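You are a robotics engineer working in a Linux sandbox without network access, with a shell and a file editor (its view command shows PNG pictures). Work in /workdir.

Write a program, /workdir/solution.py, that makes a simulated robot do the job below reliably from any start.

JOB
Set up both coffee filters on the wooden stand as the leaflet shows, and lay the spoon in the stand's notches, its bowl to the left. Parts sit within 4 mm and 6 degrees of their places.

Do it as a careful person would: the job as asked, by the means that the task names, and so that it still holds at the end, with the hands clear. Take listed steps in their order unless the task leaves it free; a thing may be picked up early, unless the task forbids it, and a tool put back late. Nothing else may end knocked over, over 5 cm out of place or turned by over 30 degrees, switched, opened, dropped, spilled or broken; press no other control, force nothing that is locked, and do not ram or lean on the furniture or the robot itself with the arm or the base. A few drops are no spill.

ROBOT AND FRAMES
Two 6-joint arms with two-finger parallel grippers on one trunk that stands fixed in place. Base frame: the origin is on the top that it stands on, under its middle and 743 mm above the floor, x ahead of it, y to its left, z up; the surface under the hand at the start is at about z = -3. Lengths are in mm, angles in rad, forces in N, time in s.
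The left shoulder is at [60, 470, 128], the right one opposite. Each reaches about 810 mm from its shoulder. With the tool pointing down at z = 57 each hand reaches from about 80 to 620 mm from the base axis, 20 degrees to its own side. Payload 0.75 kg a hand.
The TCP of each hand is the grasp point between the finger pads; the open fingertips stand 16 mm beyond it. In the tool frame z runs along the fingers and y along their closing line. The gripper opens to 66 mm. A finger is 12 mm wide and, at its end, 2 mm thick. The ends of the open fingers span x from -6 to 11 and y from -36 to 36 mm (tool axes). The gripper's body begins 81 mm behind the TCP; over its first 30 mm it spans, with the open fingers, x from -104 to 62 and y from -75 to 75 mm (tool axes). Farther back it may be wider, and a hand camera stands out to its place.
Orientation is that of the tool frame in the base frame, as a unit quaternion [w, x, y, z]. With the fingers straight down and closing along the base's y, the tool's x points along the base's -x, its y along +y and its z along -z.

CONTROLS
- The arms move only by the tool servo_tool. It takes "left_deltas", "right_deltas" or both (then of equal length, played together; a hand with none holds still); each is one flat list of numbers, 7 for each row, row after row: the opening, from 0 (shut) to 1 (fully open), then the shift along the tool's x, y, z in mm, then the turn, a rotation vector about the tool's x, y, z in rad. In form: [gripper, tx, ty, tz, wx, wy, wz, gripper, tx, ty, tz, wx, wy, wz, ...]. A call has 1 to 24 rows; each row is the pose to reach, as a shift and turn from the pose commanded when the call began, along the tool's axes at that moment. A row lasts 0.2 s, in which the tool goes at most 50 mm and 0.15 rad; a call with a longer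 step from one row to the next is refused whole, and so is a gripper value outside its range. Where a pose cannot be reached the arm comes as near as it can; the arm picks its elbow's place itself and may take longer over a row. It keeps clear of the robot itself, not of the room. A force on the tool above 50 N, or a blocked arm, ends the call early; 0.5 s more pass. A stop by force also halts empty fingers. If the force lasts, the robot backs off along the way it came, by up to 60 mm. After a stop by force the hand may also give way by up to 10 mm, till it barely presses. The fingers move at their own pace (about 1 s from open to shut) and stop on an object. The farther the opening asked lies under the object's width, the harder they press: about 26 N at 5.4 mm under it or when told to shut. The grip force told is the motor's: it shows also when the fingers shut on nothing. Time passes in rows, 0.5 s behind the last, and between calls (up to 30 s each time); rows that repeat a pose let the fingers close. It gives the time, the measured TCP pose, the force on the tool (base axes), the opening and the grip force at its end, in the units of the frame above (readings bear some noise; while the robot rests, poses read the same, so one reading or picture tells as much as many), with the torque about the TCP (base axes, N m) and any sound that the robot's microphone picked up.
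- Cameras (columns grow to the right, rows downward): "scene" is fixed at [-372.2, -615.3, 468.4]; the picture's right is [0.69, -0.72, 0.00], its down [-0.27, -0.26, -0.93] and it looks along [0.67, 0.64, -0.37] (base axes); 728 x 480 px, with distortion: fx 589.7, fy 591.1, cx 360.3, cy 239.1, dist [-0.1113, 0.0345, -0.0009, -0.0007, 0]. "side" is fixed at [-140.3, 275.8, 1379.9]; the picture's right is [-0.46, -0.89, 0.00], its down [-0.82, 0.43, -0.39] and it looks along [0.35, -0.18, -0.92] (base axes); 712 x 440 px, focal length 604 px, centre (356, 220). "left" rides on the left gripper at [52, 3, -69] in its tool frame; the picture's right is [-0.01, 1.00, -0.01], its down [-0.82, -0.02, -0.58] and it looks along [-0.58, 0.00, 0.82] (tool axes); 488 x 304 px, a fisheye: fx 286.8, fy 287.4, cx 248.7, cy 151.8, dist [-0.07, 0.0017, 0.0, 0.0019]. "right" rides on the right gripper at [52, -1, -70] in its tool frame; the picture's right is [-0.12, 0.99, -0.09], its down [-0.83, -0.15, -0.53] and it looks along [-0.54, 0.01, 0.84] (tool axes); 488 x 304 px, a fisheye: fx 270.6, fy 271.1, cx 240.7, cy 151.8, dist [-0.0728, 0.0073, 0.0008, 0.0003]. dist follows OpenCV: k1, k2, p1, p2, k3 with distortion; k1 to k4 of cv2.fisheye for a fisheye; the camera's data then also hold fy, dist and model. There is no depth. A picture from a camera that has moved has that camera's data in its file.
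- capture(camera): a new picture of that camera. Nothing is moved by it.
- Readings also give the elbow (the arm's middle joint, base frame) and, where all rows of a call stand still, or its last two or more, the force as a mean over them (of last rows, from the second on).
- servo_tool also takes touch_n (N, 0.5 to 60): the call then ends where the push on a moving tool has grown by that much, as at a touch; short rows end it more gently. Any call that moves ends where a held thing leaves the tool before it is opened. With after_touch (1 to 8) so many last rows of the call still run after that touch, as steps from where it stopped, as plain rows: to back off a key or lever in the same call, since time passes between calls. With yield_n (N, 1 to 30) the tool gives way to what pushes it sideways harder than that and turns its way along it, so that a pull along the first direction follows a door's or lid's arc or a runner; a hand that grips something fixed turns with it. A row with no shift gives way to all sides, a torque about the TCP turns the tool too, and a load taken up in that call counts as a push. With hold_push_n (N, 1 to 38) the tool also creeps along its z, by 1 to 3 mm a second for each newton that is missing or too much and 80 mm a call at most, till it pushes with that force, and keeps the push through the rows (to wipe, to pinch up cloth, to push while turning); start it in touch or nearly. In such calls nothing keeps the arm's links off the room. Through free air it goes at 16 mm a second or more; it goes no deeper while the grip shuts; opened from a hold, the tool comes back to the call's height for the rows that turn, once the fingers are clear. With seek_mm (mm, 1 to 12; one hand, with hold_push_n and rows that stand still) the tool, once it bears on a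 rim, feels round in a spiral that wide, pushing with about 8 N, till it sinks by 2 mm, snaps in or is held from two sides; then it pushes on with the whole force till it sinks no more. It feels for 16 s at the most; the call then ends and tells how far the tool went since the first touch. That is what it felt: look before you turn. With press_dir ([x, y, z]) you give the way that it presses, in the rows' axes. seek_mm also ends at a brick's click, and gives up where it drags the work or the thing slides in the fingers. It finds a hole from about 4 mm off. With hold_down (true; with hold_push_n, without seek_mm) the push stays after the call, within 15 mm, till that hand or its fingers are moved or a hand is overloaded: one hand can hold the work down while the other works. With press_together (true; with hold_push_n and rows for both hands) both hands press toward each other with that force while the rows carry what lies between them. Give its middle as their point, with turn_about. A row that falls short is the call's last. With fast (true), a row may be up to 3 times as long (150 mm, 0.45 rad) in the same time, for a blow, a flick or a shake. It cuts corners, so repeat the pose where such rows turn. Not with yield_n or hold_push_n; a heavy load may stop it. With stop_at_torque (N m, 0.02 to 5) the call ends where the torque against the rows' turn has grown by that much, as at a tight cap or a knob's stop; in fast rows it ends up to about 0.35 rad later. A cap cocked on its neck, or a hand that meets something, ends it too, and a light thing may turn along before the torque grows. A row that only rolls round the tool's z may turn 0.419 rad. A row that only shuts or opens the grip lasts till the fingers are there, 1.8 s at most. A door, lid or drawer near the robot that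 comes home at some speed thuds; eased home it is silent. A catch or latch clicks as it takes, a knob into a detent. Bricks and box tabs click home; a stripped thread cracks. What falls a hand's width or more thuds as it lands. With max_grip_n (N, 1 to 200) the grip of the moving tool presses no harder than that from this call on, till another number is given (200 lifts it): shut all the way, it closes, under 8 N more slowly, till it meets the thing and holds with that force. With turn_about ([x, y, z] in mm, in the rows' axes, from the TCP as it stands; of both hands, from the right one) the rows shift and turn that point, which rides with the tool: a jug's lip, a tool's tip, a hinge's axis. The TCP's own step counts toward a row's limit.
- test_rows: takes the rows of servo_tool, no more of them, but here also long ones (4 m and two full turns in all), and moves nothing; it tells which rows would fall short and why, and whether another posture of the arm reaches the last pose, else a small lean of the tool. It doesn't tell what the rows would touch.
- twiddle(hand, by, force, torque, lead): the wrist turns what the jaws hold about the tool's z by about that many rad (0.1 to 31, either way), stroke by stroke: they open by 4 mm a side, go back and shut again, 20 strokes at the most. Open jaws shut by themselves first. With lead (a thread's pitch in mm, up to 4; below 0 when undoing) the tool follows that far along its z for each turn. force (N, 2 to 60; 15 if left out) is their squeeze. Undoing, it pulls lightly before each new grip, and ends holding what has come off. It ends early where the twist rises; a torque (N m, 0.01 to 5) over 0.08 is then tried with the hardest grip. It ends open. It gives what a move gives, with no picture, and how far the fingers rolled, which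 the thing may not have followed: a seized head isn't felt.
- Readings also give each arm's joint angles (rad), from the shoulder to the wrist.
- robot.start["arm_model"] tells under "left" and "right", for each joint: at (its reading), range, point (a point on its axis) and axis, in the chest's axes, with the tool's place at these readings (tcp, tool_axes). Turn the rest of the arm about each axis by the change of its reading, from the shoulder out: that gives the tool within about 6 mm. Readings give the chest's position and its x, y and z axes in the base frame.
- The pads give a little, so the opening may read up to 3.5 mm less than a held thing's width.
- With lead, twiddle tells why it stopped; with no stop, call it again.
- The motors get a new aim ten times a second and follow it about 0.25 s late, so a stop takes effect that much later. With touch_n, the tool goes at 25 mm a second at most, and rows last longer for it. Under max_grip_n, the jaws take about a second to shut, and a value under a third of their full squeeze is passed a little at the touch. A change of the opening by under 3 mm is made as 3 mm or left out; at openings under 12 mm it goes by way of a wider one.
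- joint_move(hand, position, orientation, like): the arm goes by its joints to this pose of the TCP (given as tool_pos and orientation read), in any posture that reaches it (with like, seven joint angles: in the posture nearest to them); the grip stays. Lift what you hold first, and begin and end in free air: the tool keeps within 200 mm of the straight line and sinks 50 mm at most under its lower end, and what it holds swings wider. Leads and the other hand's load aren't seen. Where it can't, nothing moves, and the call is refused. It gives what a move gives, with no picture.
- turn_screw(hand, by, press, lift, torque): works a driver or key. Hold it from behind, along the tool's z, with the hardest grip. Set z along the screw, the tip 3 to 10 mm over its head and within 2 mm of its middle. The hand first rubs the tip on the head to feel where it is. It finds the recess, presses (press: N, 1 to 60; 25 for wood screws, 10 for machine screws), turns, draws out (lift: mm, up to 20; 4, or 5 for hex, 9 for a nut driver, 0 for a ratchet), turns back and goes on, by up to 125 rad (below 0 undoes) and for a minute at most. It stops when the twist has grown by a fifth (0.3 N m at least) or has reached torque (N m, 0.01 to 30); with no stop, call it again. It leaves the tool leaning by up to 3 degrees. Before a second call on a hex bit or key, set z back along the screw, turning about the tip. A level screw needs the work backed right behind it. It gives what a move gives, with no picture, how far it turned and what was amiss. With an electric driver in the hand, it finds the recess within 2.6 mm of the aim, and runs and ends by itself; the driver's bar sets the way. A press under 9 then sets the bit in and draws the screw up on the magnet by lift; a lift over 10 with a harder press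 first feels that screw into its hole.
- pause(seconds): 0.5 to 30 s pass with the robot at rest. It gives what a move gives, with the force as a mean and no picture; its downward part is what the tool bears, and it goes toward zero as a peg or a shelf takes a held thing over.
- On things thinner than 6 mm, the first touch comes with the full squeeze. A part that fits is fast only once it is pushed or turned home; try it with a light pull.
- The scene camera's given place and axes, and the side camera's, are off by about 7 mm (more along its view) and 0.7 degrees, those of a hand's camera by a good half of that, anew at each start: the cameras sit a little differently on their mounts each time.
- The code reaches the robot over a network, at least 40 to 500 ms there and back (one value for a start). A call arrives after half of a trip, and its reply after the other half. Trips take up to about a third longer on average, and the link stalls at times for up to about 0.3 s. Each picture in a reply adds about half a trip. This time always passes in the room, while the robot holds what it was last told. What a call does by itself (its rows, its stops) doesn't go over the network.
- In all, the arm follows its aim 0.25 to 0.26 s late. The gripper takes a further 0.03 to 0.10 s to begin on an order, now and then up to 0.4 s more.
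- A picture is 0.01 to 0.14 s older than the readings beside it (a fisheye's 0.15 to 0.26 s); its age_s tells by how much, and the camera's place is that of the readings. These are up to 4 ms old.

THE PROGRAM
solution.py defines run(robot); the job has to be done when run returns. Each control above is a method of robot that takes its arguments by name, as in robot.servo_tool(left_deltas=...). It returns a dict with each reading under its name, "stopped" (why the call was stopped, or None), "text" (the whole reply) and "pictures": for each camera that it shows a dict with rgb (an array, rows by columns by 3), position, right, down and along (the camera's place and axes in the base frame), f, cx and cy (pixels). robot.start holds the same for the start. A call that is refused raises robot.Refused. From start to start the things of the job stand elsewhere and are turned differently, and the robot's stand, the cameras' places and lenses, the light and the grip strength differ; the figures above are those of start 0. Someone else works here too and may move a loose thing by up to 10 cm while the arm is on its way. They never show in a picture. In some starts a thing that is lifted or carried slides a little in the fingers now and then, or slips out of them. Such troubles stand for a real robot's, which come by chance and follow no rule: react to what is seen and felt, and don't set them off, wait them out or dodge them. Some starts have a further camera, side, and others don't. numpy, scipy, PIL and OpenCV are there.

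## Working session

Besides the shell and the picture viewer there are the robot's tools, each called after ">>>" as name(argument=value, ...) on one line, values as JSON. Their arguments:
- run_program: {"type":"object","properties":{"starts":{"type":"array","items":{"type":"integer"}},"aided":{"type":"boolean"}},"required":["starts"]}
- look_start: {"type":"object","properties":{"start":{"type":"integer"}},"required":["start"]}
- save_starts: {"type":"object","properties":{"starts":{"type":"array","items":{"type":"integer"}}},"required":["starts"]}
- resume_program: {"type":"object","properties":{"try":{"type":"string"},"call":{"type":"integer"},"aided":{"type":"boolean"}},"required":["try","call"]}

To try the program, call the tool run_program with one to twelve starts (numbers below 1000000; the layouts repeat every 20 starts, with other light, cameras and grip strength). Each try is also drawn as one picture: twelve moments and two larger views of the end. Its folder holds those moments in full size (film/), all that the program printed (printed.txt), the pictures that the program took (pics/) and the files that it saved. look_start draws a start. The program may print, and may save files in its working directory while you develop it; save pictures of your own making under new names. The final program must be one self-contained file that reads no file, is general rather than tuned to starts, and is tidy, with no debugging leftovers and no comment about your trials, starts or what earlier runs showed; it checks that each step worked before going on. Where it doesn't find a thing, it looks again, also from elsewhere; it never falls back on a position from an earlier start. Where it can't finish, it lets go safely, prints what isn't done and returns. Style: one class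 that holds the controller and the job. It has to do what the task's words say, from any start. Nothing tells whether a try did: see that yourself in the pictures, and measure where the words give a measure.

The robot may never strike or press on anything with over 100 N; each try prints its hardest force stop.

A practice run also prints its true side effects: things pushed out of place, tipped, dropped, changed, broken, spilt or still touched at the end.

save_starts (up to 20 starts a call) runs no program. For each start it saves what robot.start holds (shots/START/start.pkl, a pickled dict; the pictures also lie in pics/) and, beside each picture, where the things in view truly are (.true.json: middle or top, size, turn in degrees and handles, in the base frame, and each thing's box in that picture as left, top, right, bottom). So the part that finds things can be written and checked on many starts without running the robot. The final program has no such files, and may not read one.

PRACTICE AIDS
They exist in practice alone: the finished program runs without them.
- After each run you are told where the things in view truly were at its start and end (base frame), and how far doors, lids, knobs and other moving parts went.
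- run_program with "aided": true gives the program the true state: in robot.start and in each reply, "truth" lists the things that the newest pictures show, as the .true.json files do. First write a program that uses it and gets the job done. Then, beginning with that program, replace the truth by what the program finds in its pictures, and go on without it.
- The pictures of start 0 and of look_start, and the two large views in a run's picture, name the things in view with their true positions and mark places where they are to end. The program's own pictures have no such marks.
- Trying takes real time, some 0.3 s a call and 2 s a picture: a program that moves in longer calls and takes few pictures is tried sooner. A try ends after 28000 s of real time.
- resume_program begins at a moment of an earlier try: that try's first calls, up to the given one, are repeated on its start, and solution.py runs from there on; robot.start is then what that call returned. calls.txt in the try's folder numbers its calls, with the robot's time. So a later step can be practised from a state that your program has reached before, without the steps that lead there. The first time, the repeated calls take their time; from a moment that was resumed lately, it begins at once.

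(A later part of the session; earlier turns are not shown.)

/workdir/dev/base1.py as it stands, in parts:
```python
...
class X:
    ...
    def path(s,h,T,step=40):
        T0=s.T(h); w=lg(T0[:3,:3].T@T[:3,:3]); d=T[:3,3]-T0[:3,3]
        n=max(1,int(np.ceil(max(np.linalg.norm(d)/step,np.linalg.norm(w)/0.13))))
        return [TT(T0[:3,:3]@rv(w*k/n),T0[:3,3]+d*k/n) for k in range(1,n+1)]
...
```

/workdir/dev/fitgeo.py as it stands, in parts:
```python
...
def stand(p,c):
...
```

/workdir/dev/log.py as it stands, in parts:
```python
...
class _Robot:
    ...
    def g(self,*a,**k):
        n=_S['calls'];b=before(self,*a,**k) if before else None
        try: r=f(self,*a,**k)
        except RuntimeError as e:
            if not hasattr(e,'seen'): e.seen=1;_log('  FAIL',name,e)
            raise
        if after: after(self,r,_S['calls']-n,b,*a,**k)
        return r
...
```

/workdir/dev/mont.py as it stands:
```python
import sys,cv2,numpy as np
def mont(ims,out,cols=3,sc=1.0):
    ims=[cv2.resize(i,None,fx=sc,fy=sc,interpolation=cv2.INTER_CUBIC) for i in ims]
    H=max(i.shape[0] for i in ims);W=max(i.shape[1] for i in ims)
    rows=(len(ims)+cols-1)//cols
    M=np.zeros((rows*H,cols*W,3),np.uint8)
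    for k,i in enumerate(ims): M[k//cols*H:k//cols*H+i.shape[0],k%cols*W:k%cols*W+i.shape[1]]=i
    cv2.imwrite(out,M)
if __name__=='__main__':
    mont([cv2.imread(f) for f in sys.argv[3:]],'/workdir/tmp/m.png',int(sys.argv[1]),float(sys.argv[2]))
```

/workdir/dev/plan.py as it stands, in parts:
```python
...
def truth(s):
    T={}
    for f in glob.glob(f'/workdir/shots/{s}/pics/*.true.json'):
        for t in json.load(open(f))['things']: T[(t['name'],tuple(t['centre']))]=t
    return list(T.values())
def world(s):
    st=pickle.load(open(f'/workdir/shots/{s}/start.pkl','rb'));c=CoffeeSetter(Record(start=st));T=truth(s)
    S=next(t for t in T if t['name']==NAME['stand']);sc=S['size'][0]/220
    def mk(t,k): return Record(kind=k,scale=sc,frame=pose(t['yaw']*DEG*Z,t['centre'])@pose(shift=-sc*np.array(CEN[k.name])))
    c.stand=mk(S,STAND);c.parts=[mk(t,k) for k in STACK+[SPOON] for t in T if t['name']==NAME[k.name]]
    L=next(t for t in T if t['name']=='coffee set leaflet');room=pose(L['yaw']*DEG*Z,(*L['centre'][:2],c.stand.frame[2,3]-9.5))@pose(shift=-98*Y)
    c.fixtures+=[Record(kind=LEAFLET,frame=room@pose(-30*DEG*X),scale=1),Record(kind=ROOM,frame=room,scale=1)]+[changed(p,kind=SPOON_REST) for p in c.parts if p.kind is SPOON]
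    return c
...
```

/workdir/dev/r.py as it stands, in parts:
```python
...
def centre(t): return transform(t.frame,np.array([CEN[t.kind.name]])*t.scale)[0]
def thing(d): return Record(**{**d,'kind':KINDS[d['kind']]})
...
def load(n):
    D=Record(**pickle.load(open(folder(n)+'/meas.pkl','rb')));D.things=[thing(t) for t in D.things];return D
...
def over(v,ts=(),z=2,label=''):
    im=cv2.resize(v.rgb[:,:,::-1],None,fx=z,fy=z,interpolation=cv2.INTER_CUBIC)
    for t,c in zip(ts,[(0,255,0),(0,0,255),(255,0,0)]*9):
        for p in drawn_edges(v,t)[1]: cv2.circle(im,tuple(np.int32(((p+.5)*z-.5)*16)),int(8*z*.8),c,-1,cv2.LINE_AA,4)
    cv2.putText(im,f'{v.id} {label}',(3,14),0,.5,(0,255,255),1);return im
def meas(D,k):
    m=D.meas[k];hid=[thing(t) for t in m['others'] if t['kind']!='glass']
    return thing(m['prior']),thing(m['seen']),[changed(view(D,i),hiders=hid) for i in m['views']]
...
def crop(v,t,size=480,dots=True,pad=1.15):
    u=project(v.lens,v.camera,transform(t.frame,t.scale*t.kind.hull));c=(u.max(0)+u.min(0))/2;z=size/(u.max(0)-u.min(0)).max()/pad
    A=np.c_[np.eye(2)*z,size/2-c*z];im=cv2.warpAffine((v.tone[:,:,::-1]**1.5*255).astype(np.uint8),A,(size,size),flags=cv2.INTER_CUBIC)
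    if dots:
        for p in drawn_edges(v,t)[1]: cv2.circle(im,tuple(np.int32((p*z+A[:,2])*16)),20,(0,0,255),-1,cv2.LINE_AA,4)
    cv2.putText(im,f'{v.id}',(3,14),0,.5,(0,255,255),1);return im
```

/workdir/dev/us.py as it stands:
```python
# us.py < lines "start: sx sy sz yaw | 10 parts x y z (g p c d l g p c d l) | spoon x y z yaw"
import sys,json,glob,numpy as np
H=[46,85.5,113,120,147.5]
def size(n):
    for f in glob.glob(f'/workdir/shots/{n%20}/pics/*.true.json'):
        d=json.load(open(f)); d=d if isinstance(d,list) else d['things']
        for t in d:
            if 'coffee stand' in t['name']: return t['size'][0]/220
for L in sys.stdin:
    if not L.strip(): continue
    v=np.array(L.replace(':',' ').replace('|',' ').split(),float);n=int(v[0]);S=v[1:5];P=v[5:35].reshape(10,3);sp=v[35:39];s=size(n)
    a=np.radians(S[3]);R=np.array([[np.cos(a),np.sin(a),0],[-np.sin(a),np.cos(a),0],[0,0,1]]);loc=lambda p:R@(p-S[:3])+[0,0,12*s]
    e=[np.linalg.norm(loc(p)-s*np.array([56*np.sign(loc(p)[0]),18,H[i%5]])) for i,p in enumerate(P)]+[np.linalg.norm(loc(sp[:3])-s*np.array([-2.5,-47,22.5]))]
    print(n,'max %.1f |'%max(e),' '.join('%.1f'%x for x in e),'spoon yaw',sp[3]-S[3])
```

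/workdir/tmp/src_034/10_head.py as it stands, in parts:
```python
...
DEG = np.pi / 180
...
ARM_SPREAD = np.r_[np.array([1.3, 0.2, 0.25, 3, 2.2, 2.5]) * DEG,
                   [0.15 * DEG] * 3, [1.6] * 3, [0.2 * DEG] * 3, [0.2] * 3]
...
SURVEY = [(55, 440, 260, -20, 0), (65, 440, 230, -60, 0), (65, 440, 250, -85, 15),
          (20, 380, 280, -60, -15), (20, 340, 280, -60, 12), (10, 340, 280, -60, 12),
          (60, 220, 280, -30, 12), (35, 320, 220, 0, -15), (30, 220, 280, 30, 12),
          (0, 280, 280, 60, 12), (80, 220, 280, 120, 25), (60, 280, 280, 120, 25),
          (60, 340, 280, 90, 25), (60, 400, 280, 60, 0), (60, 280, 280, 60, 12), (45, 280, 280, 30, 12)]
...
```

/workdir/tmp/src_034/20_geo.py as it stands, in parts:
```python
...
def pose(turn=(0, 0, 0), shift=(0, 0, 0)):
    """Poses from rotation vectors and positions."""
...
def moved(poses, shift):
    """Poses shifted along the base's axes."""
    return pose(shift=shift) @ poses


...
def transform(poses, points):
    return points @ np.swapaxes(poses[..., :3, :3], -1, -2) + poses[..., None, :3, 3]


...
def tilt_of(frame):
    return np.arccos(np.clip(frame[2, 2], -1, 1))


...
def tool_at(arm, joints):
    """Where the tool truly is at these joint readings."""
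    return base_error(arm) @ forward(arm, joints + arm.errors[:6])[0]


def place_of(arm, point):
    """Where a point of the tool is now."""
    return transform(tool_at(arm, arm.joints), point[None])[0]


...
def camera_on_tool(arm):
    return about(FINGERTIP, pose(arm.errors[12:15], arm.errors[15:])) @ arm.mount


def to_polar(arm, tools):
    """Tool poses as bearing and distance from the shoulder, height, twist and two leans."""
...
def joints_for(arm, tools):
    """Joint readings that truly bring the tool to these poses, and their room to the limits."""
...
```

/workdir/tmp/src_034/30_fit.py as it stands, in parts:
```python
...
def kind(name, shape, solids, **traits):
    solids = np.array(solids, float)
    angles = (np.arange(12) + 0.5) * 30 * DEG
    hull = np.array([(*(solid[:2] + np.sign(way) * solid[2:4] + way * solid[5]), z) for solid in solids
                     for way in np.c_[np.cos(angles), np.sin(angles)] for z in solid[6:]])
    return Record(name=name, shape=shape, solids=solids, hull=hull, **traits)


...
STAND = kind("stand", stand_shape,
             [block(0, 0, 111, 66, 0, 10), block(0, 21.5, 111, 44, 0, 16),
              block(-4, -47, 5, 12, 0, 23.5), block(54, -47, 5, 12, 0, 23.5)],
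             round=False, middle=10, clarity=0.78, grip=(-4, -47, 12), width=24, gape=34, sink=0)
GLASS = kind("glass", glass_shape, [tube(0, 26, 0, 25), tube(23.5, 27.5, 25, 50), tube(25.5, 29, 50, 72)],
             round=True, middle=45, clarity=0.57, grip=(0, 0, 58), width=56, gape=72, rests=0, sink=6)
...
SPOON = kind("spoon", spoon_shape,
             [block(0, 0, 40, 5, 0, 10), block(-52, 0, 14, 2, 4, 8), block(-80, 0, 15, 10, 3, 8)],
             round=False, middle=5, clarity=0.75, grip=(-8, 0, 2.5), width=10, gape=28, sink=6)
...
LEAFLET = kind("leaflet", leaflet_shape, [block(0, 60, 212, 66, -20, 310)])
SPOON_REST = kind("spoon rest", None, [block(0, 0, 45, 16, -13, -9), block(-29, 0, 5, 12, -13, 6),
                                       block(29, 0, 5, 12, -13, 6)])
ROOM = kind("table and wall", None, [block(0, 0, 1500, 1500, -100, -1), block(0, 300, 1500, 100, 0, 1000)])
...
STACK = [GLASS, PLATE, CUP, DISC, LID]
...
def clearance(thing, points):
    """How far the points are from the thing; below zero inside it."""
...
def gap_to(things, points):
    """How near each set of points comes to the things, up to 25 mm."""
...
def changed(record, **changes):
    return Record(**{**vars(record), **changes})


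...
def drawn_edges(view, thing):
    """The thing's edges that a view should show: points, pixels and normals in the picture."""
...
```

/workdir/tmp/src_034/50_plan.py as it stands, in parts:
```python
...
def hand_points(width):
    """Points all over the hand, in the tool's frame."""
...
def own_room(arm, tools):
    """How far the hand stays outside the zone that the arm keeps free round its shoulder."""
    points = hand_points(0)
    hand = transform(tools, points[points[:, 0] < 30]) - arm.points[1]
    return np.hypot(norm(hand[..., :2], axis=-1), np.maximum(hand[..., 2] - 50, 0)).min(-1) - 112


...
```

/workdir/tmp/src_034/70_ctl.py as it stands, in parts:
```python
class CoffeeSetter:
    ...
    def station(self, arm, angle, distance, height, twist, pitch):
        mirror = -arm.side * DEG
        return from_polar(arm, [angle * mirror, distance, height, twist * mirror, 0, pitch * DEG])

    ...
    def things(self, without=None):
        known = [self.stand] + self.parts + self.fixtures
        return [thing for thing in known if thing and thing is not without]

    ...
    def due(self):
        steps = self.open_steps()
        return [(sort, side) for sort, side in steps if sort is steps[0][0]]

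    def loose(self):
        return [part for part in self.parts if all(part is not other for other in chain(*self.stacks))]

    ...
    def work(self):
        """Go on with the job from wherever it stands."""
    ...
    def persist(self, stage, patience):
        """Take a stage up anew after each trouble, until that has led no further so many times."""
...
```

```bash
cd /workdir; for s in 104 105 107 108 109 110 111; do echo == $s; ./lg 34_$s 0 3000 | grep -vE "creep|grip|lift|placed" | grep -B3 "FAIL" | grep -v "^--"; done
```

```text
== 104
117 PICK glass right [249.5 -200. 5.2] tilt 0 polar [54.8 333.2 80.9 -9.8 0.1 0.4]
121 meas glass [34] like 0.14 d [-2.9 2.4 1.5] tilt 0.4>11.9
146 meas glass [40, 41] like 1.02 d [0. -0.2 -0.3] tilt 0.3>0.3
146 FAIL pick the glass was not where it should be
== 105
596 meas cup [81] like 1.08 d [0.1 0. -0.1] tilt 0.6>0.4
596 LOWERED cup [-0.7 -0.6 -0.] tilt 0.4
607 meas cup [82, 83] like 1.07 d [-1.3 -0.6 -0.3] tilt 0.0>0.1
607 FAIL set_up the cup does not sit right
615 meas stand [84, 85] like 0.81 d [-0.2 0.5 -0.6] tilt 0.0>0.0
625 meas cup [86, 87] like 1.00 d [-0.3 -0.6 1.] tilt 0.2>0.4
634 meas cup [88, 89] like 0.96 d [-1. -3.9 2.6] tilt 0.1>4.1
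634 FAIL set_up the cup does not sit right
== 107
435 meas cup [67] like 1.11 d [-0.3 0.2 0.5] tilt 2.5>1.7
435 LOWERED cup [-0.2 -0.9 1.9] tilt 1.7
446 meas cup [68, 69] like 1.05 d [-0.9 -2.2 1.] tilt 0.0>0.3
446 FAIL set_up the cup does not sit right
== 108
790 meas lid [115] like 0.91 d [0.4 -0.3 -0.2] tilt 0.7>0.4
790 LOWERED lid [0.3 -0.6 -0.4] tilt 0.4
801 meas lid [116, 117] like 0.99 d [1.1 -1.1 -0.2] tilt 0.0>0.2
801 FAIL set_up the lid does not sit right
942 meas spoon [134] like 1.06 d [1.4 -4.6 -0.9] tilt 19.6>16.5
942 LOWERED spoon [0.3 0.7 1.4] tilt 1.0
955 meas spoon [135, 136] like 1.16 d [-3.1 3.3 1.1] tilt 0.0>1.2
955 FAIL set_up the spoon does not sit right
970 meas lid [139, 140] like 0.88 d [0.3 0. -0.1] tilt 0.4>0.3
979 meas lid [141, 142] like 0.96 d [-0.4 0.9 1.2] tilt 0.8>0.6
987 meas spoon [143, 144] like 1.15 d [-0.1 0.2 0.4] tilt 1.2>0.7
987 FAIL set_up the spoon does not sit right
== 109
229 meas glass [47] like 1.24 d [-0. -0. -0.1] tilt 0.4>0.3
229 LOWERED glass [0.2 -0.4 0.9] tilt 0.3
240 meas glass [48, 49] like 1.48 d [-0.8 -2.1 -1.] tilt 0.0>0.2
240 FAIL set_up the glass does not sit right
670 land 3 off [0.7 -0.6 12.4] [2.1, 3.3, 1.5]
672 meas disc [98] like 0.50 d [2.1 3.7 -10.2] tilt 1.6>11.2
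703 meas disc [104, 105] like 1.02 d [0.5 3.2 -0.3] tilt 0.0>1.0
703 FAIL lower the disc was not where it should be
== 110
756 meas disc [98] like 0.35 d [5. 4. -2.4] tilt 2.6>3.2
756 LOWERED disc [-0. 1. 0.7] tilt 2.6
766 meas disc [99, 100] like 1.08 d [0.9 -2.5 -0.2] tilt 0.0>0.2
766 FAIL set_up the disc does not sit right
1181 meas lid [155] like 0.88 d [0.1 0.2 -0.] tilt 0.2>1.6
1181 LOWERED lid [-0.7 -0.5 -0.1] tilt 1.6
1194 meas lid [156, 157] like 0.97 d [-1. -0.5 -0.8] tilt 0.0>0.3
1194 FAIL set_up the lid does not sit right
== 111
909 meas lid [113] like 0.90 d [-0. -0.1 0.1] tilt 1.3>0.9
909 LOWERED lid [-2.1 0.2 -0.5] tilt 0.9
922 meas lid [114, 115] like 0.92 d [0.4 -2.4 -0.8] tilt 0.0>1.1
922 FAIL set_up the lid does not sit right
```

```bash
cd /workdir/dev && python - <<'E'
from r import *
ims=[]
for n,c,vi in (('34_100',398,65),('34_100',551,89),('34_102',407,64),('34_102',601,113)):
    D=load(n)
    print(n,[(t[0],t[6],t[7],round(t[3][2])) for t in D.trace if c-4<=t[0]<=c+1])
    k=[k for k,m in enumerate(D.meas) if m['views'][-1]==vi][0];p,s,vs=meas(D,k);ims.append(over(vs[-1],[s],1))
    L=inv(vs[-1].tool)@s.frame; print('   axis at grip in tool',transform(L,s.scale*np.array([[0,0,42.]]))[0],'scale %.2f'%s.scale)
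mont(ims,'/workdir/tmp/m.png',2)
E
cd ..; ./lg 34_100 372 700 | grep -E "PICK|grip 0|DONE"; ./lg 34_102 380 1000 | grep -E "PICK|grip 0|DONE|meas" | awk '$2!="meas"||($1>440&&$1<572)'
```

```text
34_100 [(394, 52.0, 16.0, 65), (395, 52.0, 16.2, 92), (396, 52.0, 16.1, 92), (398, 22.3, 0.1, 172), (399, 0.0, 3.0, 172)]
   axis at grip in tool [ 2.6  0.5 16.2] scale 0.98
34_100 [(547, 65.9, 0.2, 70), (548, 65.9, 0.2, 68), (549, 65.9, 0.0, 65), (550, 52.0, 16.1, 64), (551, 24.1, 0.0, 87), (552, 0.0, 18.9, 87)]
   axis at grip in tool [ 1.6  2.3 25.3] scale 0.98
34_102 [(403, 55.5, 15.9, 73), (404, 55.5, 16.2, 99), (405, 55.5, 15.6, 99), (407, 20.3, 0.1, 217), (408, 0.0, 0.1, 217)]
   axis at grip in tool [ 4.2  0.2 18.3] scale 1.07
34_102 [(597, 55.5, 15.7, 72), (598, 55.5, 15.5, 98), (599, 55.5, 15.6, 98), (601, 4.4, 0.0, 157), (602, 0.0, 0.1, 157)]
   axis at grip in tool [ 4.4  0.3 17.1] scale 1.07
372 DONE plate [57.1 17.1 74.5] tilt 1.2 calls 74
372 PICK cup right [217.1 -233.1 4.5] tilt 0 polar [56.5 284.7 62.4 3.5 -0.1 -7.5]
394 grip 0 -> 52.0 16.0 [-1.1 -0. -1.]
456 PICK cup right [224.5 -240.2 6.8] tilt 0 polar [54.4 283.4 64.6 5.6 0.1 -7.1]
480 grip 0 -> 52.0 15.1 [-0.8 0.5 -0.8]
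526 DONE cup [57.9 18. 85.4] tilt 0.8 calls 70
526 PICK cup left [303.2 312.8 3.3] tilt 1 polar [-32.6 289.6 61.2 32.7 -1.4 -7.1]
550 grip 0 -> 52.0 16.1 [-0. 1.1 -0.6]
605 PICK cup left [305.5 313. 4.9] tilt 1 polar [-32.4 292.8 62.8 32.4 -0.1 -6.3]
627 grip 0 -> 50.9 15.6 [-0.4 -0.3 -0.9]
682 DONE cup [-54.3 18.3 85.5] tilt 0.5 calls 7
682 PICK disc right [128.8 -247.6 4.3] tilt 23 polar [76.8 229.2 41.4 103.1 1.3 15.6]
380 DONE plate [54.1 18.1 74.8] tilt 0.5 calls 54
380 PICK cup right [291.5 -121.9 6.7] tilt 0 polar [56.3 415.3 68.8 3.6 0.1 -20.8]
403 grip 0 -> 55.5 15.9 [0.3 -0.2 -0.7]
407 STOP stopped in row 11 (right hand): the held thing left the tool; the commanded pose is now the measured 
441 meas cup [71, 72] like 1.01 d [0.3 0.2 1.3] tilt 0.2>0.3
450 meas stand [73, 74] like 0.69 d [0.3 -0.6 -0.1] tilt 0.0>0.0
563 meas plate [107, 108] like 1.10 d [-0.6 0.4 0.8] tilt 1.7>1.7
571 meas plate [109, 110] like 1.03 d [-0.5 0.2 -0.] tilt 0.5>1.6
571 PICK cup right [293.8 -118.5 8.2] tilt 0 polar [56.4 419.5 70.3 3.6 -0. -20.7]
597 grip 0 -> 55.5 15.7 [-0.5 0.4 -0.1]
601 STOP stopped in row 6 (right hand): the held thing left the tool; the commanded pose is now the measured o
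765 PICK cup right [294.5 -112.5 7.8] tilt 0 polar [56.7 424.9 69.9 3.3 0.1 -20.7]
792 grip 0 -> 55.5 15.7 [-0.6 1.2 -0.1]
853 DONE cup [54.6 18.3 85.9] tilt 0.2 calls 88
853 PICK cup left [239.1 274.5 -0.5] tilt 18 polar [-50.3 250.6 58.5 -56.9 18. -10.4]
880 grip 0 -> 55.7 15.8 [-0.2 0.3 -0.8]
952 DONE cup [-56.3 17.9 85.3] tilt 0.3 calls 99
952 PICK disc left [177. 368.7 -4.4] tilt 1 polar [-41.7 161.5 37.3 -18.2 0.1 14.5]
973 grip 0 -> 12.0 15.9 [0. 0. 0.]
```

View /workdir/tmp/m.png

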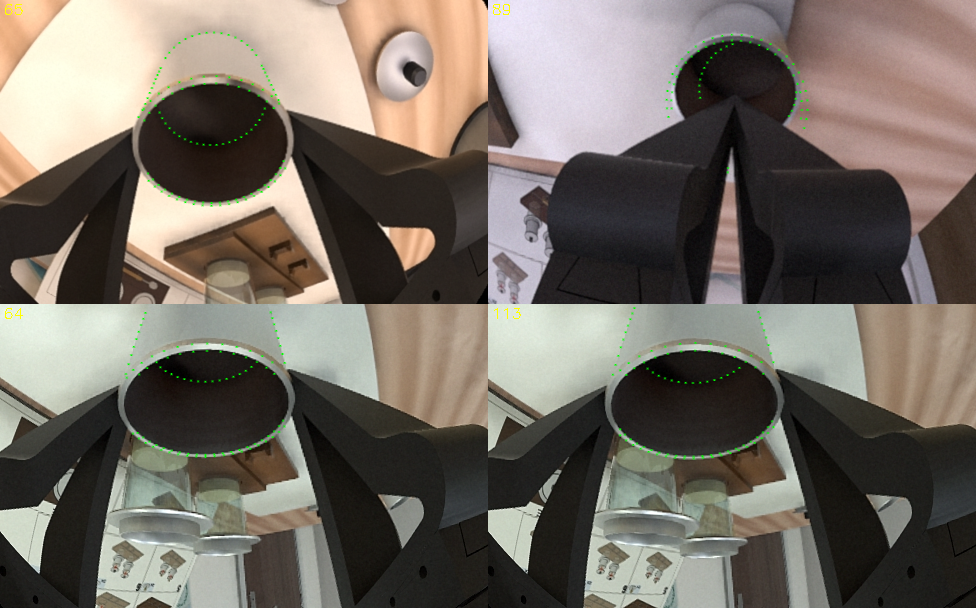

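```bash
cd /workdir; cat dev/plan.py; ls dev | tr '\n' ' '; cat > tmp/dist.py <<'E'
import json,glob,numpy as np
np.set_printoptions(precision=0,suppress=True,linewidth=200)
def th(n):
    out={}
    for m in (n,n+20,900000+n if n<10 else 523440+n):
      for f in glob.glob(f'shots/{m}/pics/*.true.json'):
        d=json.load(open(f)); d=d if isinstance(d,list) else d.get('things',d)
        for t in d:
            if 'centre' in t and not any(k[0]==t['name'] and np.linalg.norm(np.subtract(k[1],t['centre']))<15 for k in out): out[(t['name'],tuple(t['centre']))]=t
    return list(out.values())
if __name__=='__main__':
  allp=[];names=set()
  for n in range(20):
    T=th(n);g=lambda k:next(t for t in T if t['name']==k);B=g('white board');a=np.radians(B['yaw']+90);R=np.array([[np.cos(a),np.sin(a)],[-np.sin(a),np.cos(a)]])
    loc=lambda t:R@np.subtract(t['centre'],B['centre'])[:2];names|={t['name'] for t in T}
    S=g('wooden coffee stand');L=g('coffee set leaflet');Sp=g('spoon rest')
    print(n,'board',B['centre'][:2],B['yaw'],B['size'][:2],'stand',loc(S),S['yaw']-B['yaw'],'leaf',loc(L),L['yaw']-B['yaw'],'rest',loc(Sp),Sp['yaw']-B['yaw'])
    allp+=[(t['name'],*loc(t),*t['centre'][:2]) for t in T if t['name'] in('coffee glass','filter plate','filter cup','coffee press disc','filter lid')]
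  for k in sorted({p[0] for p in allp}):
    A=np.array([p[1:] for p in allp if p[0]==k]);A[:,1]=abs(A[:,1]);A[:,3]=abs(A[:,3]);print(k,len(A),A.min(0),A.max(0))
  print(names)
E
python tmp/dist.py
```

```text
from r import *
import os
def truth(s):
    T={}
    for f in glob.glob(f'/workdir/shots/{s}/pics/*.true.json'):
        for t in json.load(open(f))['things']: T[(t['name'],tuple(t['centre']))]=t
    return list(T.values())
def world(s):
    st=pickle.load(open(f'/workdir/shots/{s}/start.pkl','rb'));c=CoffeeSetter(Record(start=st));T=truth(s)
    S=next(t for t in T if t['name']==NAME['stand']);sc=S['size'][0]/220
    def mk(t,k): return Record(kind=k,scale=sc,frame=pose(t['yaw']*DEG*Z,t['centre'])@pose(shift=-sc*np.array(CEN[k.name])))
    c.stand=mk(S,STAND);c.parts=[mk(t,k) for k in STACK+[SPOON] for t in T if t['name']==NAME[k.name]]
    L=next(t for t in T if t['name']=='coffee set leaflet');room=pose(L['yaw']*DEG*Z,(*L['centre'][:2],c.stand.frame[2,3]-9.5))@pose(shift=-98*Y)
    c.fixtures+=[Record(kind=LEAFLET,frame=room@pose(-30*DEG*X),scale=1),Record(kind=ROOM,frame=room,scale=1)]+[changed(p,kind=SPOON_REST) for p in c.parts if p.kind is SPOON]
    return c
if __name__=='__main__':
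  for s in map(int,sys.argv[1:]):
    c=world(s);o=[];t0=time.time()
    if c.stand.frame[0,1]<0:
        b=c.stand.frame;c.pick=c.hover=c.place=c.locate_stand=c.inspect=lambda *a:None;c.face_stand();m=plan_move(c.arms,changed(c.stand,frame=b),c.stand.frame,c.things(c.stand));o.append(f'turn {(c.stand.frame-b)[:2,3]} cost {m.cost:.0f}')
    while c.due():
        try: m=c.next_move()
        except RuntimeError as e: o.append('!!'+str(e));break
        t=m.part.frame@m.hold;f=own_room(m.arm,t)
        if m.cost>14 or f<20: o.append(f'{m.part.kind.name[:2]}{m.arm.name[0].upper()}{m.cost:.0f}'+f'/p{to_polar(m.arm,t)[5]/DEG:.0f}'+(f'/f{f:.0f}' if f<20 else ''))
        m.part.frame=m.seat;c.stacks[m.side].append(m.part)
    print(s,f'{time.time()-t0:.0f}s',' '.join(o),flush=True)
a1.py a4.py acc.py ba0.py base0.py base1.py bias.py bias2.py bias3.py c1.py c2.py c3.py c4.py cs.py dc.py design.py dm.py drop.py dv.py e1.py e2.py e3.py e4.py ed.py ev.py fg2.py fing.py fitgeo.py fl.py fnd.py geo.py gl.py hook1.py hook2.py hook3.py hook4.py hook5.py hook6.py hook_self.py hv.py ih.py lf.py lm.py log.py mont.py plan.py plot.py pts.py q79.py r.py rad.py sc.py sg.py sh2.py shape.py show.py sl2.py slide.py sp.py t1.py t2.py t3.py t4.py t5.py t6.py t6.sh tp.py tr.py us.py v1.py v2.py v3.py vf.py vg.py 0 board [286.0, 7.0] -93.0 [662.0, 264.0] stand [38. -0.] 0.0 leaf [259.  16.] -2.0 rest [-78. -31.] -1.0
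1 board [290.0, -70.0] -92.0 [652.0, 278.0] stand [40.  0.] 0.0 leaf [256. -23.] 0.0 rest [-80.  22.] 182.0
2 board [360.0, 41.0] -94.0 [649.0, 264.0] stand [44. -3.] -5.0 leaf [250. -14.] 0.0 rest [-81.  36.] 180.0
3 board [344.0, -6.0] -87.0 [676.0, 272.0] stand [36. -2.] 0.0 leaf [265.   9.] 2.0 rest [-88.  29.] 180.0
4 board [189.0, -26.0] -93.0 [646.0, 261.0] stand [47. -3.] -4.0 leaf [264.  54.] -2.0 rest [-82. -10.] -8.0
5 board [291.0, -17.0] -89.0 [648.0, 269.0] stand [ 42. -10.] 4.0 leaf [258. -26.] 0.0 rest [-71.  18.] 169.0
6 board [312.0, -55.0] -87.0 [657.0, 268.0] stand [41.  7.] -2.0 leaf [249.   3.] 0.0 rest [-83.  35.] 187.0
7 board [319.0, 8.0] -95.0 [655.0, 266.0] stand [48. -1.] 2.0 leaf [261. -21.] 2.0 rest [-81.  38.] 181.0
8 board [348.0, 78.0] -87.0 [694.0, 266.0] stand [50.  7.] 5.0 leaf [250.  42.] 1.0 rest [-75. -22.] 7.0
9 board [331.0, 88.0] -93.0 [660.0, 273.0] stand [39.  1.] 0.0 leaf [260.  16.] 0.0 rest [-81.  35.] 179.0
10 board [339.0, 0.0] -84.0 [695.0, 265.0] stand [ 56. -67.] 168.0 leaf [264.  42.] -1.0 rest [-89.  26.] 180.0
11 board [327.0, 77.0] -86.0 [688.0, 264.0] stand [38. -5.] 2.0 leaf [255.  -8.] 3.0 rest [-74.  30.] 168.0
12 board [352.0, 136.0] -85.0 [658.0, 265.0] stand [ 41. -62.] 177.0 leaf [250.  21.] 1.0 rest [-78.  29.] 196.0
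13 board [274.0, 41.0] -85.0 [655.0, 278.0] stand [39.  1.] 0.0 leaf [255.  12.] 1.0 rest [-76.  23.] 169.0
14 board [241.0, -10.0] -83.0 [686.0, 280.0] stand [41. 10.] -1.0 leaf [257. -39.] 0.0 rest [-71.  31.] 161.0
15 board [319.0, -35.0] -87.0 [691.0, 260.0] stand [ 37. -14.] -1.0 leaf [257. -19.] 4.0 rest [-72.  32.] 169.0
16 board [347.0, 36.0] -95.0 [690.0, 263.0] stand [45.  1.] -5.0 leaf [270.   4.] 1.0 rest [-71.  23.] 169.0
17 board [338.0, 7.0] -86.0 [695.0, 271.0] stand [41.  3.] -4.0 leaf [269. -32.] -1.0 rest [-78. -34.] 4.0
18 board [331.0, -36.0] -93.0 [699.0, 263.0] stand [34.  5.] 4.0 leaf [270. -15.] -1.0 rest [-69.  18.] 173.0
19 board [266.0, -13.0] -91.0 [661.0, 277.0] stand [39. -0.] 0.0 leaf [249.  -1.] 0.0 rest [-90.  34.] 180.0
coffee glass 40 [-274.  107.   -9.   71.] [252. 473. 523. 489.]
coffee press disc 40 [-296.   43.    0.    7.] [134. 419. 479. 488.]
filter cup 40 [-188.   14.   78.   57.] [ 90. 401. 449. 397.]
filter lid 40 [-186.  116.   31.   92.] [166. 379. 537. 430.]
filter plate 40 [-158.  184.  157.  144.] [157. 387. 509. 499.]
{'coffee glass', 'white board', 'red gift box left lid wing', 'coffee spoon', 'filter cup', 'wooden coffee stand', 'coffee set leaflet', 'filter lid', 'spoon rest', 'filter plate', 'coffee press disc'}
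```

```bash
cd /workdir/dev && cat > dry.py <<'E'
# dry.py seeds... : whole controller on made-up layouts with perfect sight and motion
import os;os.environ['OPENBLAS_NUM_THREADS']=os.environ['OMP_NUM_THREADS']='1'
from plan import *
import io,contextlib
cv2.setNumThreads(1)
RAD={'glass':29,'plate':41,'cup':27,'press disc':22.5,'lid':29.5};FOOT={'glass':24,'plate':17,'cup':26,'press disc':14,'lid':16}
if not os.path.exists('../tmp/pool.pkl'):
    pool=[];gaps=[]
    for n in range(20):
        T=truth(n);B=next(t for t in T if t['name']=='white board');F=inv(pose((B['yaw']+90)*DEG*Z,B['centre']));w=world(n)
        P=[p for p in w.parts if p.kind.round];pool+=[(p.kind.name,(F@p.frame)[:2,3]) for p in P]
        gaps+=[[min(norm((p.frame-q.frame)[:2,3])-(RAD[p.kind.name]+RAD[q.kind.name])*p.scale for q in P if q is not p)]+[min(clearance(f,(p.frame[:3,3]*(X+Y)+z*Z)[None])[0] for f in fs)-RAD[p.kind.name]*p.scale for fs,z in (([w.stand],10),(w.fixtures[:1],20),(w.fixtures[1:3],80),(w.fixtures[3:4],0),(w.fixtures[5:]+w.parts[-1:],15))] for p in P]
    print(np.sort(gaps,0)[:4]);D=load('34_106');W={a.name:(a.mount,a.told_mount,Record(lens=a.window.lens,free=a.window.free)) for a in D.arms};pickle.dump((pool,W),open('../tmp/pool.pkl','wb'))
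pool,W=pickle.load(open('../tmp/pool.pkl','rb'))
def layout(seed):
    R=np.random.default_rng(seed);U=R.uniform
    c=Dry(Record(start=pickle.load(open(f'/workdir/shots/{seed%20}/start.pkl','rb')),Refused=KeyError));s=U(.92,1.08);z0=U(-12,-2)
    for a in c.arms: a.errors=ARM_SPREAD*np.clip(R.normal(size=18),-2.2,2.2)*.9;a.mount,_,a.window=W[a.name]
    B=pose(U(-7,7)*DEG*Z,(375-abs(R.normal(0,70)),np.clip(R.normal(10,60),-140,140),z0));rev=R.random()<.15
    S=B@pose((U(-5,5)-90)*DEG*Z,(U(34,50),U(-14,14),9.5))
    if rev: S=S@pose(np.pi*Z+U(-10,10)*DEG*Z,(64,U(-5,12),0))
    c.stand=Record(kind=STAND,frame=S,scale=s)
    room=B@pose((U(-3,3)-90)*DEG*Z,(U(249,270)-98,U(-55,55),0))
    sp=Record(kind=SPOON,scale=s,frame=B@pose((U(-15,15)-90+180*(R.random()<.7))*DEG*Z,(U(-90,-69),U(-10,10),22.5))@pose(shift=27*X))
    c.fixtures+=[Record(kind=LEAFLET,frame=room@pose(-30*DEG*X),scale=1),Record(kind=ROOM,frame=room,scale=1),changed(sp,kind=SPOON_REST)];c.parts=[]
    for k,side in product(STACK,(1,-1)):
        while 1:
            name,p=pool[R.integers(200)]
            if name!=k.name and R.random()<.8: continue
            p=np.array([p[0],side*abs(p[1])])+R.normal(0,22,2);f=FOOT[k.name];e=np.abs(p)-(134,335);i=e.argmax();F=pose(shift=(*p,9.5*(e[i]<0)))
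            if 0<e[i]<RAD[k.name]*.9 and k is not GLASS:
                t=min(np.arcsin(min(9.5/(e[i]+max(f,22)),1)),25*DEG);F=pose(np.cross(Z,np.eye(3)[i]*np.sign(p[i]))*t,(*p,max(f,22)*np.sin(t)))
            part=Record(kind=k,scale=s,frame=B@F@pose(U(0,7)*Z));w=part.frame[:3,3];r=RAD[k.name]*s
            g=[min([norm((part.frame-q.frame)[:2,3])-r-RAD[q.kind.name]*s for q in c.parts]+[99])]+[min(clearance(f,(w*(X+Y)+z*Z)[None])[0] for f in fs)-r for fs,z in (([c.stand],10),(c.fixtures[:1],20),(c.fixtures[1:3],80),(c.fixtures[3:4],0),([c.fixtures[5],sp],15))]
            if (np.array(g)>MIN).all() and min(norm((w-a.points[1])[:2]) for a in c.arms)<600: c.parts.append(part);break
    c.parts.append(sp);return c
MIN=(15,10,5,25,5,15)
class Dry(CoffeeSetter):
    def send(s,arm,steps,**k):
        arm.joints=arm.joints+steps[-1]*(np.abs(steps[-1]).max()>0);arm.width=max(arm.opening,s.inhand);return True
    def follow(s,arm,path):
        t=tool_at(arm,np.array(path));g=gap_to([x for x in s.things(arm.load) if x is not s.cur],transform(t,hand_points(arm.width))).min();o=own_room(arm,t).min()
        if g<-1 or o<-3: s.note.append(f'gap{g:.0f}/own{o:.0f}:{s.cur.kind.name[:2] if s.cur else ""}')
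        arm.joints=path[-1];return True
    def creep(s,arm,point,target,within=0):
        j,room=joints_for(arm,moved(tool_at(arm,arm.joints),target-place_of(arm,point)));arm.joints=j;s.j3=min(s.j3,j[2]/DEG);return room>0
    land=creep
    def look(s,arm):
        t=tool_at(arm,arm.joints);arm.view=Record(arm=arm,tool=t,camera=t@camera_on_tool(arm),lens=arm.window.lens,free=arm.window.free,hiders=[]);return arm.view
    def measure(s,thing,views,spread): return changed(thing,likeness=1.)
    def confirm(s,*a): pass
    def check_hold(s,arm): arm.load.frame=s.look(arm).tool@inv(arm.hold)
    def pick(s,arm,thing,hold): s.cur=thing;s.inhand=thing.kind.width*thing.scale;super().pick(arm,thing,hold)
    def next_move(s):
        m=super().next_move()
        if m.cost>25: s.note.append(f'{m.part.kind.name[:2]}{m.cost:.0f}')
        return m
def cover(c):
    vs=[]
    for a in c.arms:
        for st in SURVEY:
            e=a.errors;a.errors=0*e;j=joints_for(a,c.station(a,*st))[0];a.errors=e;a.joints=j;vs.append(c.look(a))
    return [sum(len(drawn_edges(v,p)[0])>.7*len(np.vstack(p.kind.shape((inv(p.frame)@v.camera)[:3,3]/p.scale))) and norm((v.camera-p.frame)[:3,3])<480 for v in vs) for p in c.parts]
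if __name__=='__main__':
  for seed in map(int,sys.argv[1:]):
    c=layout(seed);c.note=[];c.inhand=0;c.cur=None;c.j3=99;cv=cover(c);p=c.parts[np.argmin(cv)];w=p.frame[:2,3].astype(int);S=c.stand.frame.copy();out=io.StringIO()
    with contextlib.redirect_stdout(out): c.persist(c.work,2);c.persist(c.make_way,1)
    left=[(q.kind.name,*q.frame[:2,3].astype(int).tolist(),int(tilt_of(q.frame)/DEG)) for q in c.loose() if c.due() and q.kind is c.due()[0][0]]
    print(seed,'FAIL' if c.due() else 'ok',S[:2,3].astype(int),'R'*int(S[0,1]<0),f's{c.stand.scale:.2f} j3 {c.j3:.0f}',f'cov{min(cv)} {w}' if min(cv)<3 else '',*dict.fromkeys(c.note),*set(out.getvalue().split('\n')),left or '',flush=True)
E
time python dry.py 0 1
```

```text
[[15.1 13.9 12.  33.2 15.  25.3]
 [15.1 14.  20.7 38.5 23.  26.7]
 [24.4 16.7 21.8 39.8 24.5 28.1]
 [24.4 20.4 30.3 40.5 25.9 29.2]]
0 ok [309 -64]  s1.02 j3 54   
1 ok [414 -68]  s1.00 j3 53 cov2 [ 295 -305]  
real	1m8.359s
user	1m0.666s
sys	0m7.102s
```

```bash
cd /workdir/dev && sed -i 's/^MIN=.*/MIN=(14,12,10,30,12,22)/' dry.py && (python dry.py $(seq 2 2 120) > ../tmp/dry_a.txt 2>&1 & python dry.py $(seq 3 2 121) > ../tmp/dry_b.txt 2>&1; wait); cat ../tmp/dry_[ab].txt | wc -l
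```

```text
Still running in the background as job /tmp/bash_jobs.1000/e0d62640c449 (pid 11321).
```

```bash
cd /workdir; sleep 240; cat tmp/dry_[ab].txt | wc -l; cat tmp/dry_[ab].txt | sort -n | sed 's/  */ /g' | grep -vE "j3 [5-9][0-9] *$" | cut -c1-260
```

```text
116
17 ok [383 -35] R s1.06 j3 57 cov2 [ 561 -252] 
20 ok [225 38] s0.96 j3 62 cov2 [-58 269] 
23 FAIL [279 65] s1.03 j3 61 cov2 [ -50 -101] Trouble: there is no free way for the hand. [('press disc', -50, -101, 0)]
31 ok [ 268 -104] s1.06 j3 61 gap-1/own182:sp 
38 ok [361 131] s1.00 j3 52 cov2 [365 541] 
45 ok [325 -91] s1.01 j3 47 
50 ok [400 -24] s1.05 j3 51 cov2 [557 252] 
53 ok [358 -49] s0.92 j3 47 
54 ok [333 -22] s0.96 j3 51 cov2 [297 310] 
56 ok [420 67] s1.04 j3 51 cov2 [281 477] 
62 ok [391 140] s1.02 j3 41 
63 ok [312 -19] s1.01 j3 51 cov1 [-70 134] 
64 ok [ 405 -147] R s1.07 j3 46 
66 ok [392 -37] s1.07 j3 48 
69 ok [301 85] R s1.01 j3 52 cov2 [312 499] 
70 ok [402 6] s0.98 j3 53 cov1 [ 594 -255] 
76 ok [345 -99] R s1.05 j3 59 cov2 [ 275 -338] 
78 ok [374 0] s0.99 j3 46 
91 ok [323 99] s0.97 j3 48 
92 ok [382 -11] R s1.02 j3 47 
98 ok [397 51] s1.07 j3 49 
101 ok [ 391 -148] R s1.07 j3 41 
103 ok [396 93] s0.97 j3 51 cov2 [ 580 -206] 
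108 ok [ 415 -141] R s1.06 j3 37 cov2 [302 303] 
113 ok [402 15] s0.93 j3 52 cov2 [527 365] 
```

```bash
cd /workdir/dev; cat ../tmp/dry_[ab].txt | wc -l; grep -h FAIL ../tmp/dry_[ab].txt; python - <<'E' 2>&1 | grep -v "^ *[~^]*$" | tail -22
from dry import *
import traceback
c=layout(23);c.note=[];c.inhand=0;c.cur=None;c.j3=99;cover(c)
o=main.plan_route
def pr(arm,goal,points,things):
    try: return o(arm,goal,points,things)
    except RuntimeError:
        s=tool_at(arm,arm.joints);print(arm.name,[to_polar(arm,t)/[DEG,1,1,DEG,DEG,DEG] for t in (s,goal)],[[gap_to(things,transform(moved(t,z*Z),points)).round() for z in (0,40,80,120,160,200)] for t in (s,goal)]);raise
main.plan_route=pr
try: c.work()
except RuntimeError: print([f.name for f in traceback.extract_tb(sys.exc_info()[2])])
E
```

```text
120
23 FAIL [279  65]  s1.03 j3 61 cov2 [ -50 -101] Trouble: there is no free way for the hand.  [('press disc', -50, -101, 0)]
right [array([ -0., 280., 280.,  30.,  -0.,  -0.]), array([106.7, 369.7,  79.6,  -1.7,   0. ,   0. ])] [[np.float64(25.0), np.float64(25.0), np.float64(25.0), np.float64(25.0), np.float64(25.0), np.float64(25.0)], [np.float64(18.0), np.float64(18.0), np.float64(18.0), np.float64(18.0), np.float64(18.0), np.float64(18.0)]]
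['<module>', 'work', 'set_up', 'pick', 'pick', 'look_at', 'look_from', 'travel', 'pr', 'plan_route']
```

```bash
cd /workdir/dev; cat fl.py t6.sh; for s in 64 71; do echo == $s; ../lg 32_$s 0 900 | grep -vE "creep|grip|lift|placed|land|stand" | head -32; python - <<E
from r import *
D=load('32_$s');print([(t['centre'],t.get('tilt'),t['yaw']) for t in D.end if 'glass' in t['name'] or 'set leaflet' in t['name'] or 'stand' in t['name']])
E
done
```

```text
from r import *
n,kind,a,b=sys.argv[1:5]
D=load(n);V=[view(D,i) for i in range(int(a),int(b))];st=next(t for t in D.things if t.kind is STAND);fx=[t for t in D.things if t.kind.name in('trunk','shoulder','leaflet','table and wall')]
print({(tuple(t['centre']),t.get('tilt')) for v in V for t in v.truth if t['name']==NAME[kind]})
known=[thing(t) for t in [m for m in D.meas if m['views'][-1]<int(a) and m['prior']['kind']==kind][-1]['others'] if t['kind']!='stand']
t0=time.time();P=find_parts([KINDS[kind]],V,st,known,fx);print(f'{time.time()-t0:.0f}s',[(centre(p).round().astype(int).tolist(),round(tilt_of(p.frame)/DEG),round(float(p.likeness),2)) for p in P[:4]])
(python3 t6.py 31_61 31_62 31_63 29_44 31_64 > /tmp/f1.txt 2>&1 & python3 t6.py 31_65 31_68 31_69 > /tmp/f2.txt 2>&1; wait; cat /tmp/f1.txt /tmp/f2.txt)
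== 64
0 HOOK tip ['glass', 'cup'] drop []
116 PICK glass right [248.6 -200.1 5.5] tilt 1 polar [54.9 332.7 81.1 -9.9 0.2 0.5]
120 meas glass [34] like 1.05 d [0. 0.3 -0.] tilt 0.5>0.8
123 meas glass [34, 35] like 1.03 d [0. 0.1 -0.1] tilt 0.8>0.5
141 meas glass [36] like 0.84 d [-0.8 -1. 2.8] tilt 3.4>2.6
144 HOOK TIP glass
150 meas glass [37] like 0.15 d [-0.5 -0.3 0.7] tilt 55.0>53.2
180 meas glass [43, 44] like 0.17 d [1.9 -1.1 0.4] tilt 24.3>22.5
399 meas glass [108, 109] like 0.44 d [5.8 -2.3 -0.9] tilt 92.3>88.4
399 FAIL pick the glass was not where it should be
624 meas glass [176, 177] like 0.36 d [5.8 1.8 0.] tilt 85.1>85.9
841 meas glass [241, 242] like 0.30 d [5.3 -2.3 0.6] tilt 92.1>90.1
848 meas glass [243, 244] like 0.54 d [3.4 1.7 -0.2] tilt 88.0>96.1
848 PICK glass left [187.1 205.4 4.3] tilt 0 polar [-64.2 296.8 79.9 4.2 -0.2 0.]
851 meas glass [245] like 0.99 d [0.3 0.2 -0.] tilt 0.2>0.3
854 meas glass [245, 246] like 1.06 d [-0. 0.1 0.] tilt 0.3>0.3
873 meas glass [247] like 1.07 d [0.3 0.5 -0.4] tilt 4.9>5.2
877 meas glass [248] like 1.14 d [0. 0.1 0.1] tilt 0.8>0.9
877 HOOK BACK glass
877 FAIL place hook
[([226.0, 49.0, 18.0], 0, -97.0), ([251.0, 104.0, 53.0], 0, 14.0), ([235.0, -188.0, 34.0], 86, 53.0)]
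== 71
0 HOOK tip ['glass', 'cup'] drop []
118 PICK glass left [298.8 299.7 6.4] tilt 0 polar [-35.5 296. 79.9 5.5 0.1 -0.2]
122 meas glass [34] like 0.89 d [0.8 0. -0.7] tilt 0.2>0.4
125 meas glass [34, 35] like 0.98 d [0. 0. 0.2] tilt 0.4>0.3
143 meas glass [36] like 0.87 d [-0.1 0.5 0.5] tilt 5.0>5.0
145 HOOK TIP glass
151 meas glass [37] like 0.39 d [-1.4 2.2 1.1] tilt 52.9>50.3
181 meas glass [43, 44] like 0.55 d [0.6 0.2 -0.4] tilt 83.8>84.2
294 meas glass [77, 78] like 0.53 d [1.1 0.4 0.2] tilt 84.3>83.3
407 meas glass [111, 112] like 0.53 d [-0.1 -0.3 0.9] tilt 84.1>84.9
407 FAIL pick the glass was not where it should be
529 meas glass [147, 148] like 0.54 d [0.5 -0.3 1.] tilt 84.3>83.1
642 meas glass [181, 182] like 0.55 d [1.4 1.5 -1.] tilt 84.6>84.4
755 meas glass [215, 216] like 0.53 d [1.5 1.4 0.8] tilt 83.9>83.8
755 PICK glass right [403.7 -75.6 7.5] tilt 1 polar [49. 520.1 82.1 -3.9 -0.5 -21.1]
762 meas glass [217] like 0.93 d [0.2 0.4 -0.6] tilt 0.5>0.6
765 meas glass [217, 218] like 0.98 d [-0.1 -0.1 0.] tilt 0.6>0.6
785 meas glass [219] like 0.81 d [-0.9 0.2 -0.1] tilt 2.7>2.5
789 meas glass [220] like 1.02 d [-0.2 0.2 -0.] tilt 0.4>0.5
789 HOOK BACK glass
789 FAIL place hook
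[([365.0, 75.0, 16.0], 0, -84.0), ([310.0, 283.0, 32.0], 85, -122.0), ([388.0, 21.0, 50.0], 0, -52.0)]
```

```bash
cd /workdir/dev; cat t6.py; python - <<'E'
from r import *
ims=[]
for n,ls in (('32_71',(44,)),('32_64',(109,244))):
  D=load(n)
  for last in ls:
    p,s,vs=meas(D,[k for k,m in enumerate(D.meas) if m['views'][-1]==last][-1])
    print(n,last,centre(p),centre(s),s.frame[:3,2],[t['centre'] for t in vs[-1].truth if 'glass' in t['name']])
    for v in vs: ims+=[crop(v,s,300,pad=1.5,dots=False),crop(v,s,300,pad=1.5)]
mont(ims,'/workdir/tmp/m.png',4)
E
```

```text
from r import *
for n in sys.argv[1:]:
  D=load(n);st=next(t for t in D.things if t.kind is STAND);fx=[t for t in D.things if t.kind.name in('trunk','shoulder','leaflet','table and wall')]
  S=next(t for t in D.end if 'stand' in t['name']);off=centre(st)-S['centre'];O=[view(D,i) for i in range(32)]
  for m in D.meas:
    i=m['views'][-1]
    if not(m['held'] and D.views[i]['width']<.5) or m['prior']['kind']=='spoon': continue
    K=KINDS[m['prior']['kind']];known=[thing(t) for t in m['others'] if t['kind']!='stand'];V=[view(D,j) for j in range(i+1,i+6)]
    for v in V: v.repeats=min(O,key=lambda o:norm((o.tool-v.tool)[:3,3])+30*norm(turn_of(o.tool@inv(v.tool))))
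    T={(*t['centre'],t['tilt']) for v in V[2:] for t in v.truth if t['name']==NAME[K.name] and all(norm(centre(k)-off-t['centre'])>15 for k in known)}
    f=lambda P:[f"{p.likeness:.2f}/t{tilt_of(p.frame)/DEG:.0f}"+'!'*all(norm(centre(p)-off-t[:3])>15 or abs(tilt_of(p.frame)/DEG-t[3])>20 for t in T) for p in P]
    if max(t[3] for t in T)!=87: continue
    pk=[];main.peaks_of=lambda s,c,o=peaks_of:(pk.extend(o(s,c)),o(s,c))[1];t=np.array(max(T,key=lambda t:t[3])[:3])+off
    R=f(find_lying(K,V,st,fx));print(n,t,[int(norm(p-t[:2])) for _,p in pk],len(views_of(Record(kind=K,frame=pose(shift=t),scale=1),V)),R,flush=True);continue
    print(n,K.name,[t[3] for t in T],f(find_parts([K],V,st,known,fx)),f(find_lying(K,V,st,fx)),flush=True)
32_71 44 [305.6 284.2  34.1] [306.2 284.4  33.7] [ 0.8 -0.5  0.1] [[310.0, 283.0, 32.0], [406.0, -77.0, 40.0]]
32_64 109 [199.5 123.7  22.9] [205.4 121.5  21.4] [-1.   0.1  0. ] [[186.0, 206.0, 43.0], [235.0, -188.0, 34.0]]
32_64 244 [186.3  17.5  14.5] [189.7  19.1  15.6] [-1.   0.2 -0.1] [[186.0, 206.0, 43.0], [235.0, -188.0, 34.0]]
```

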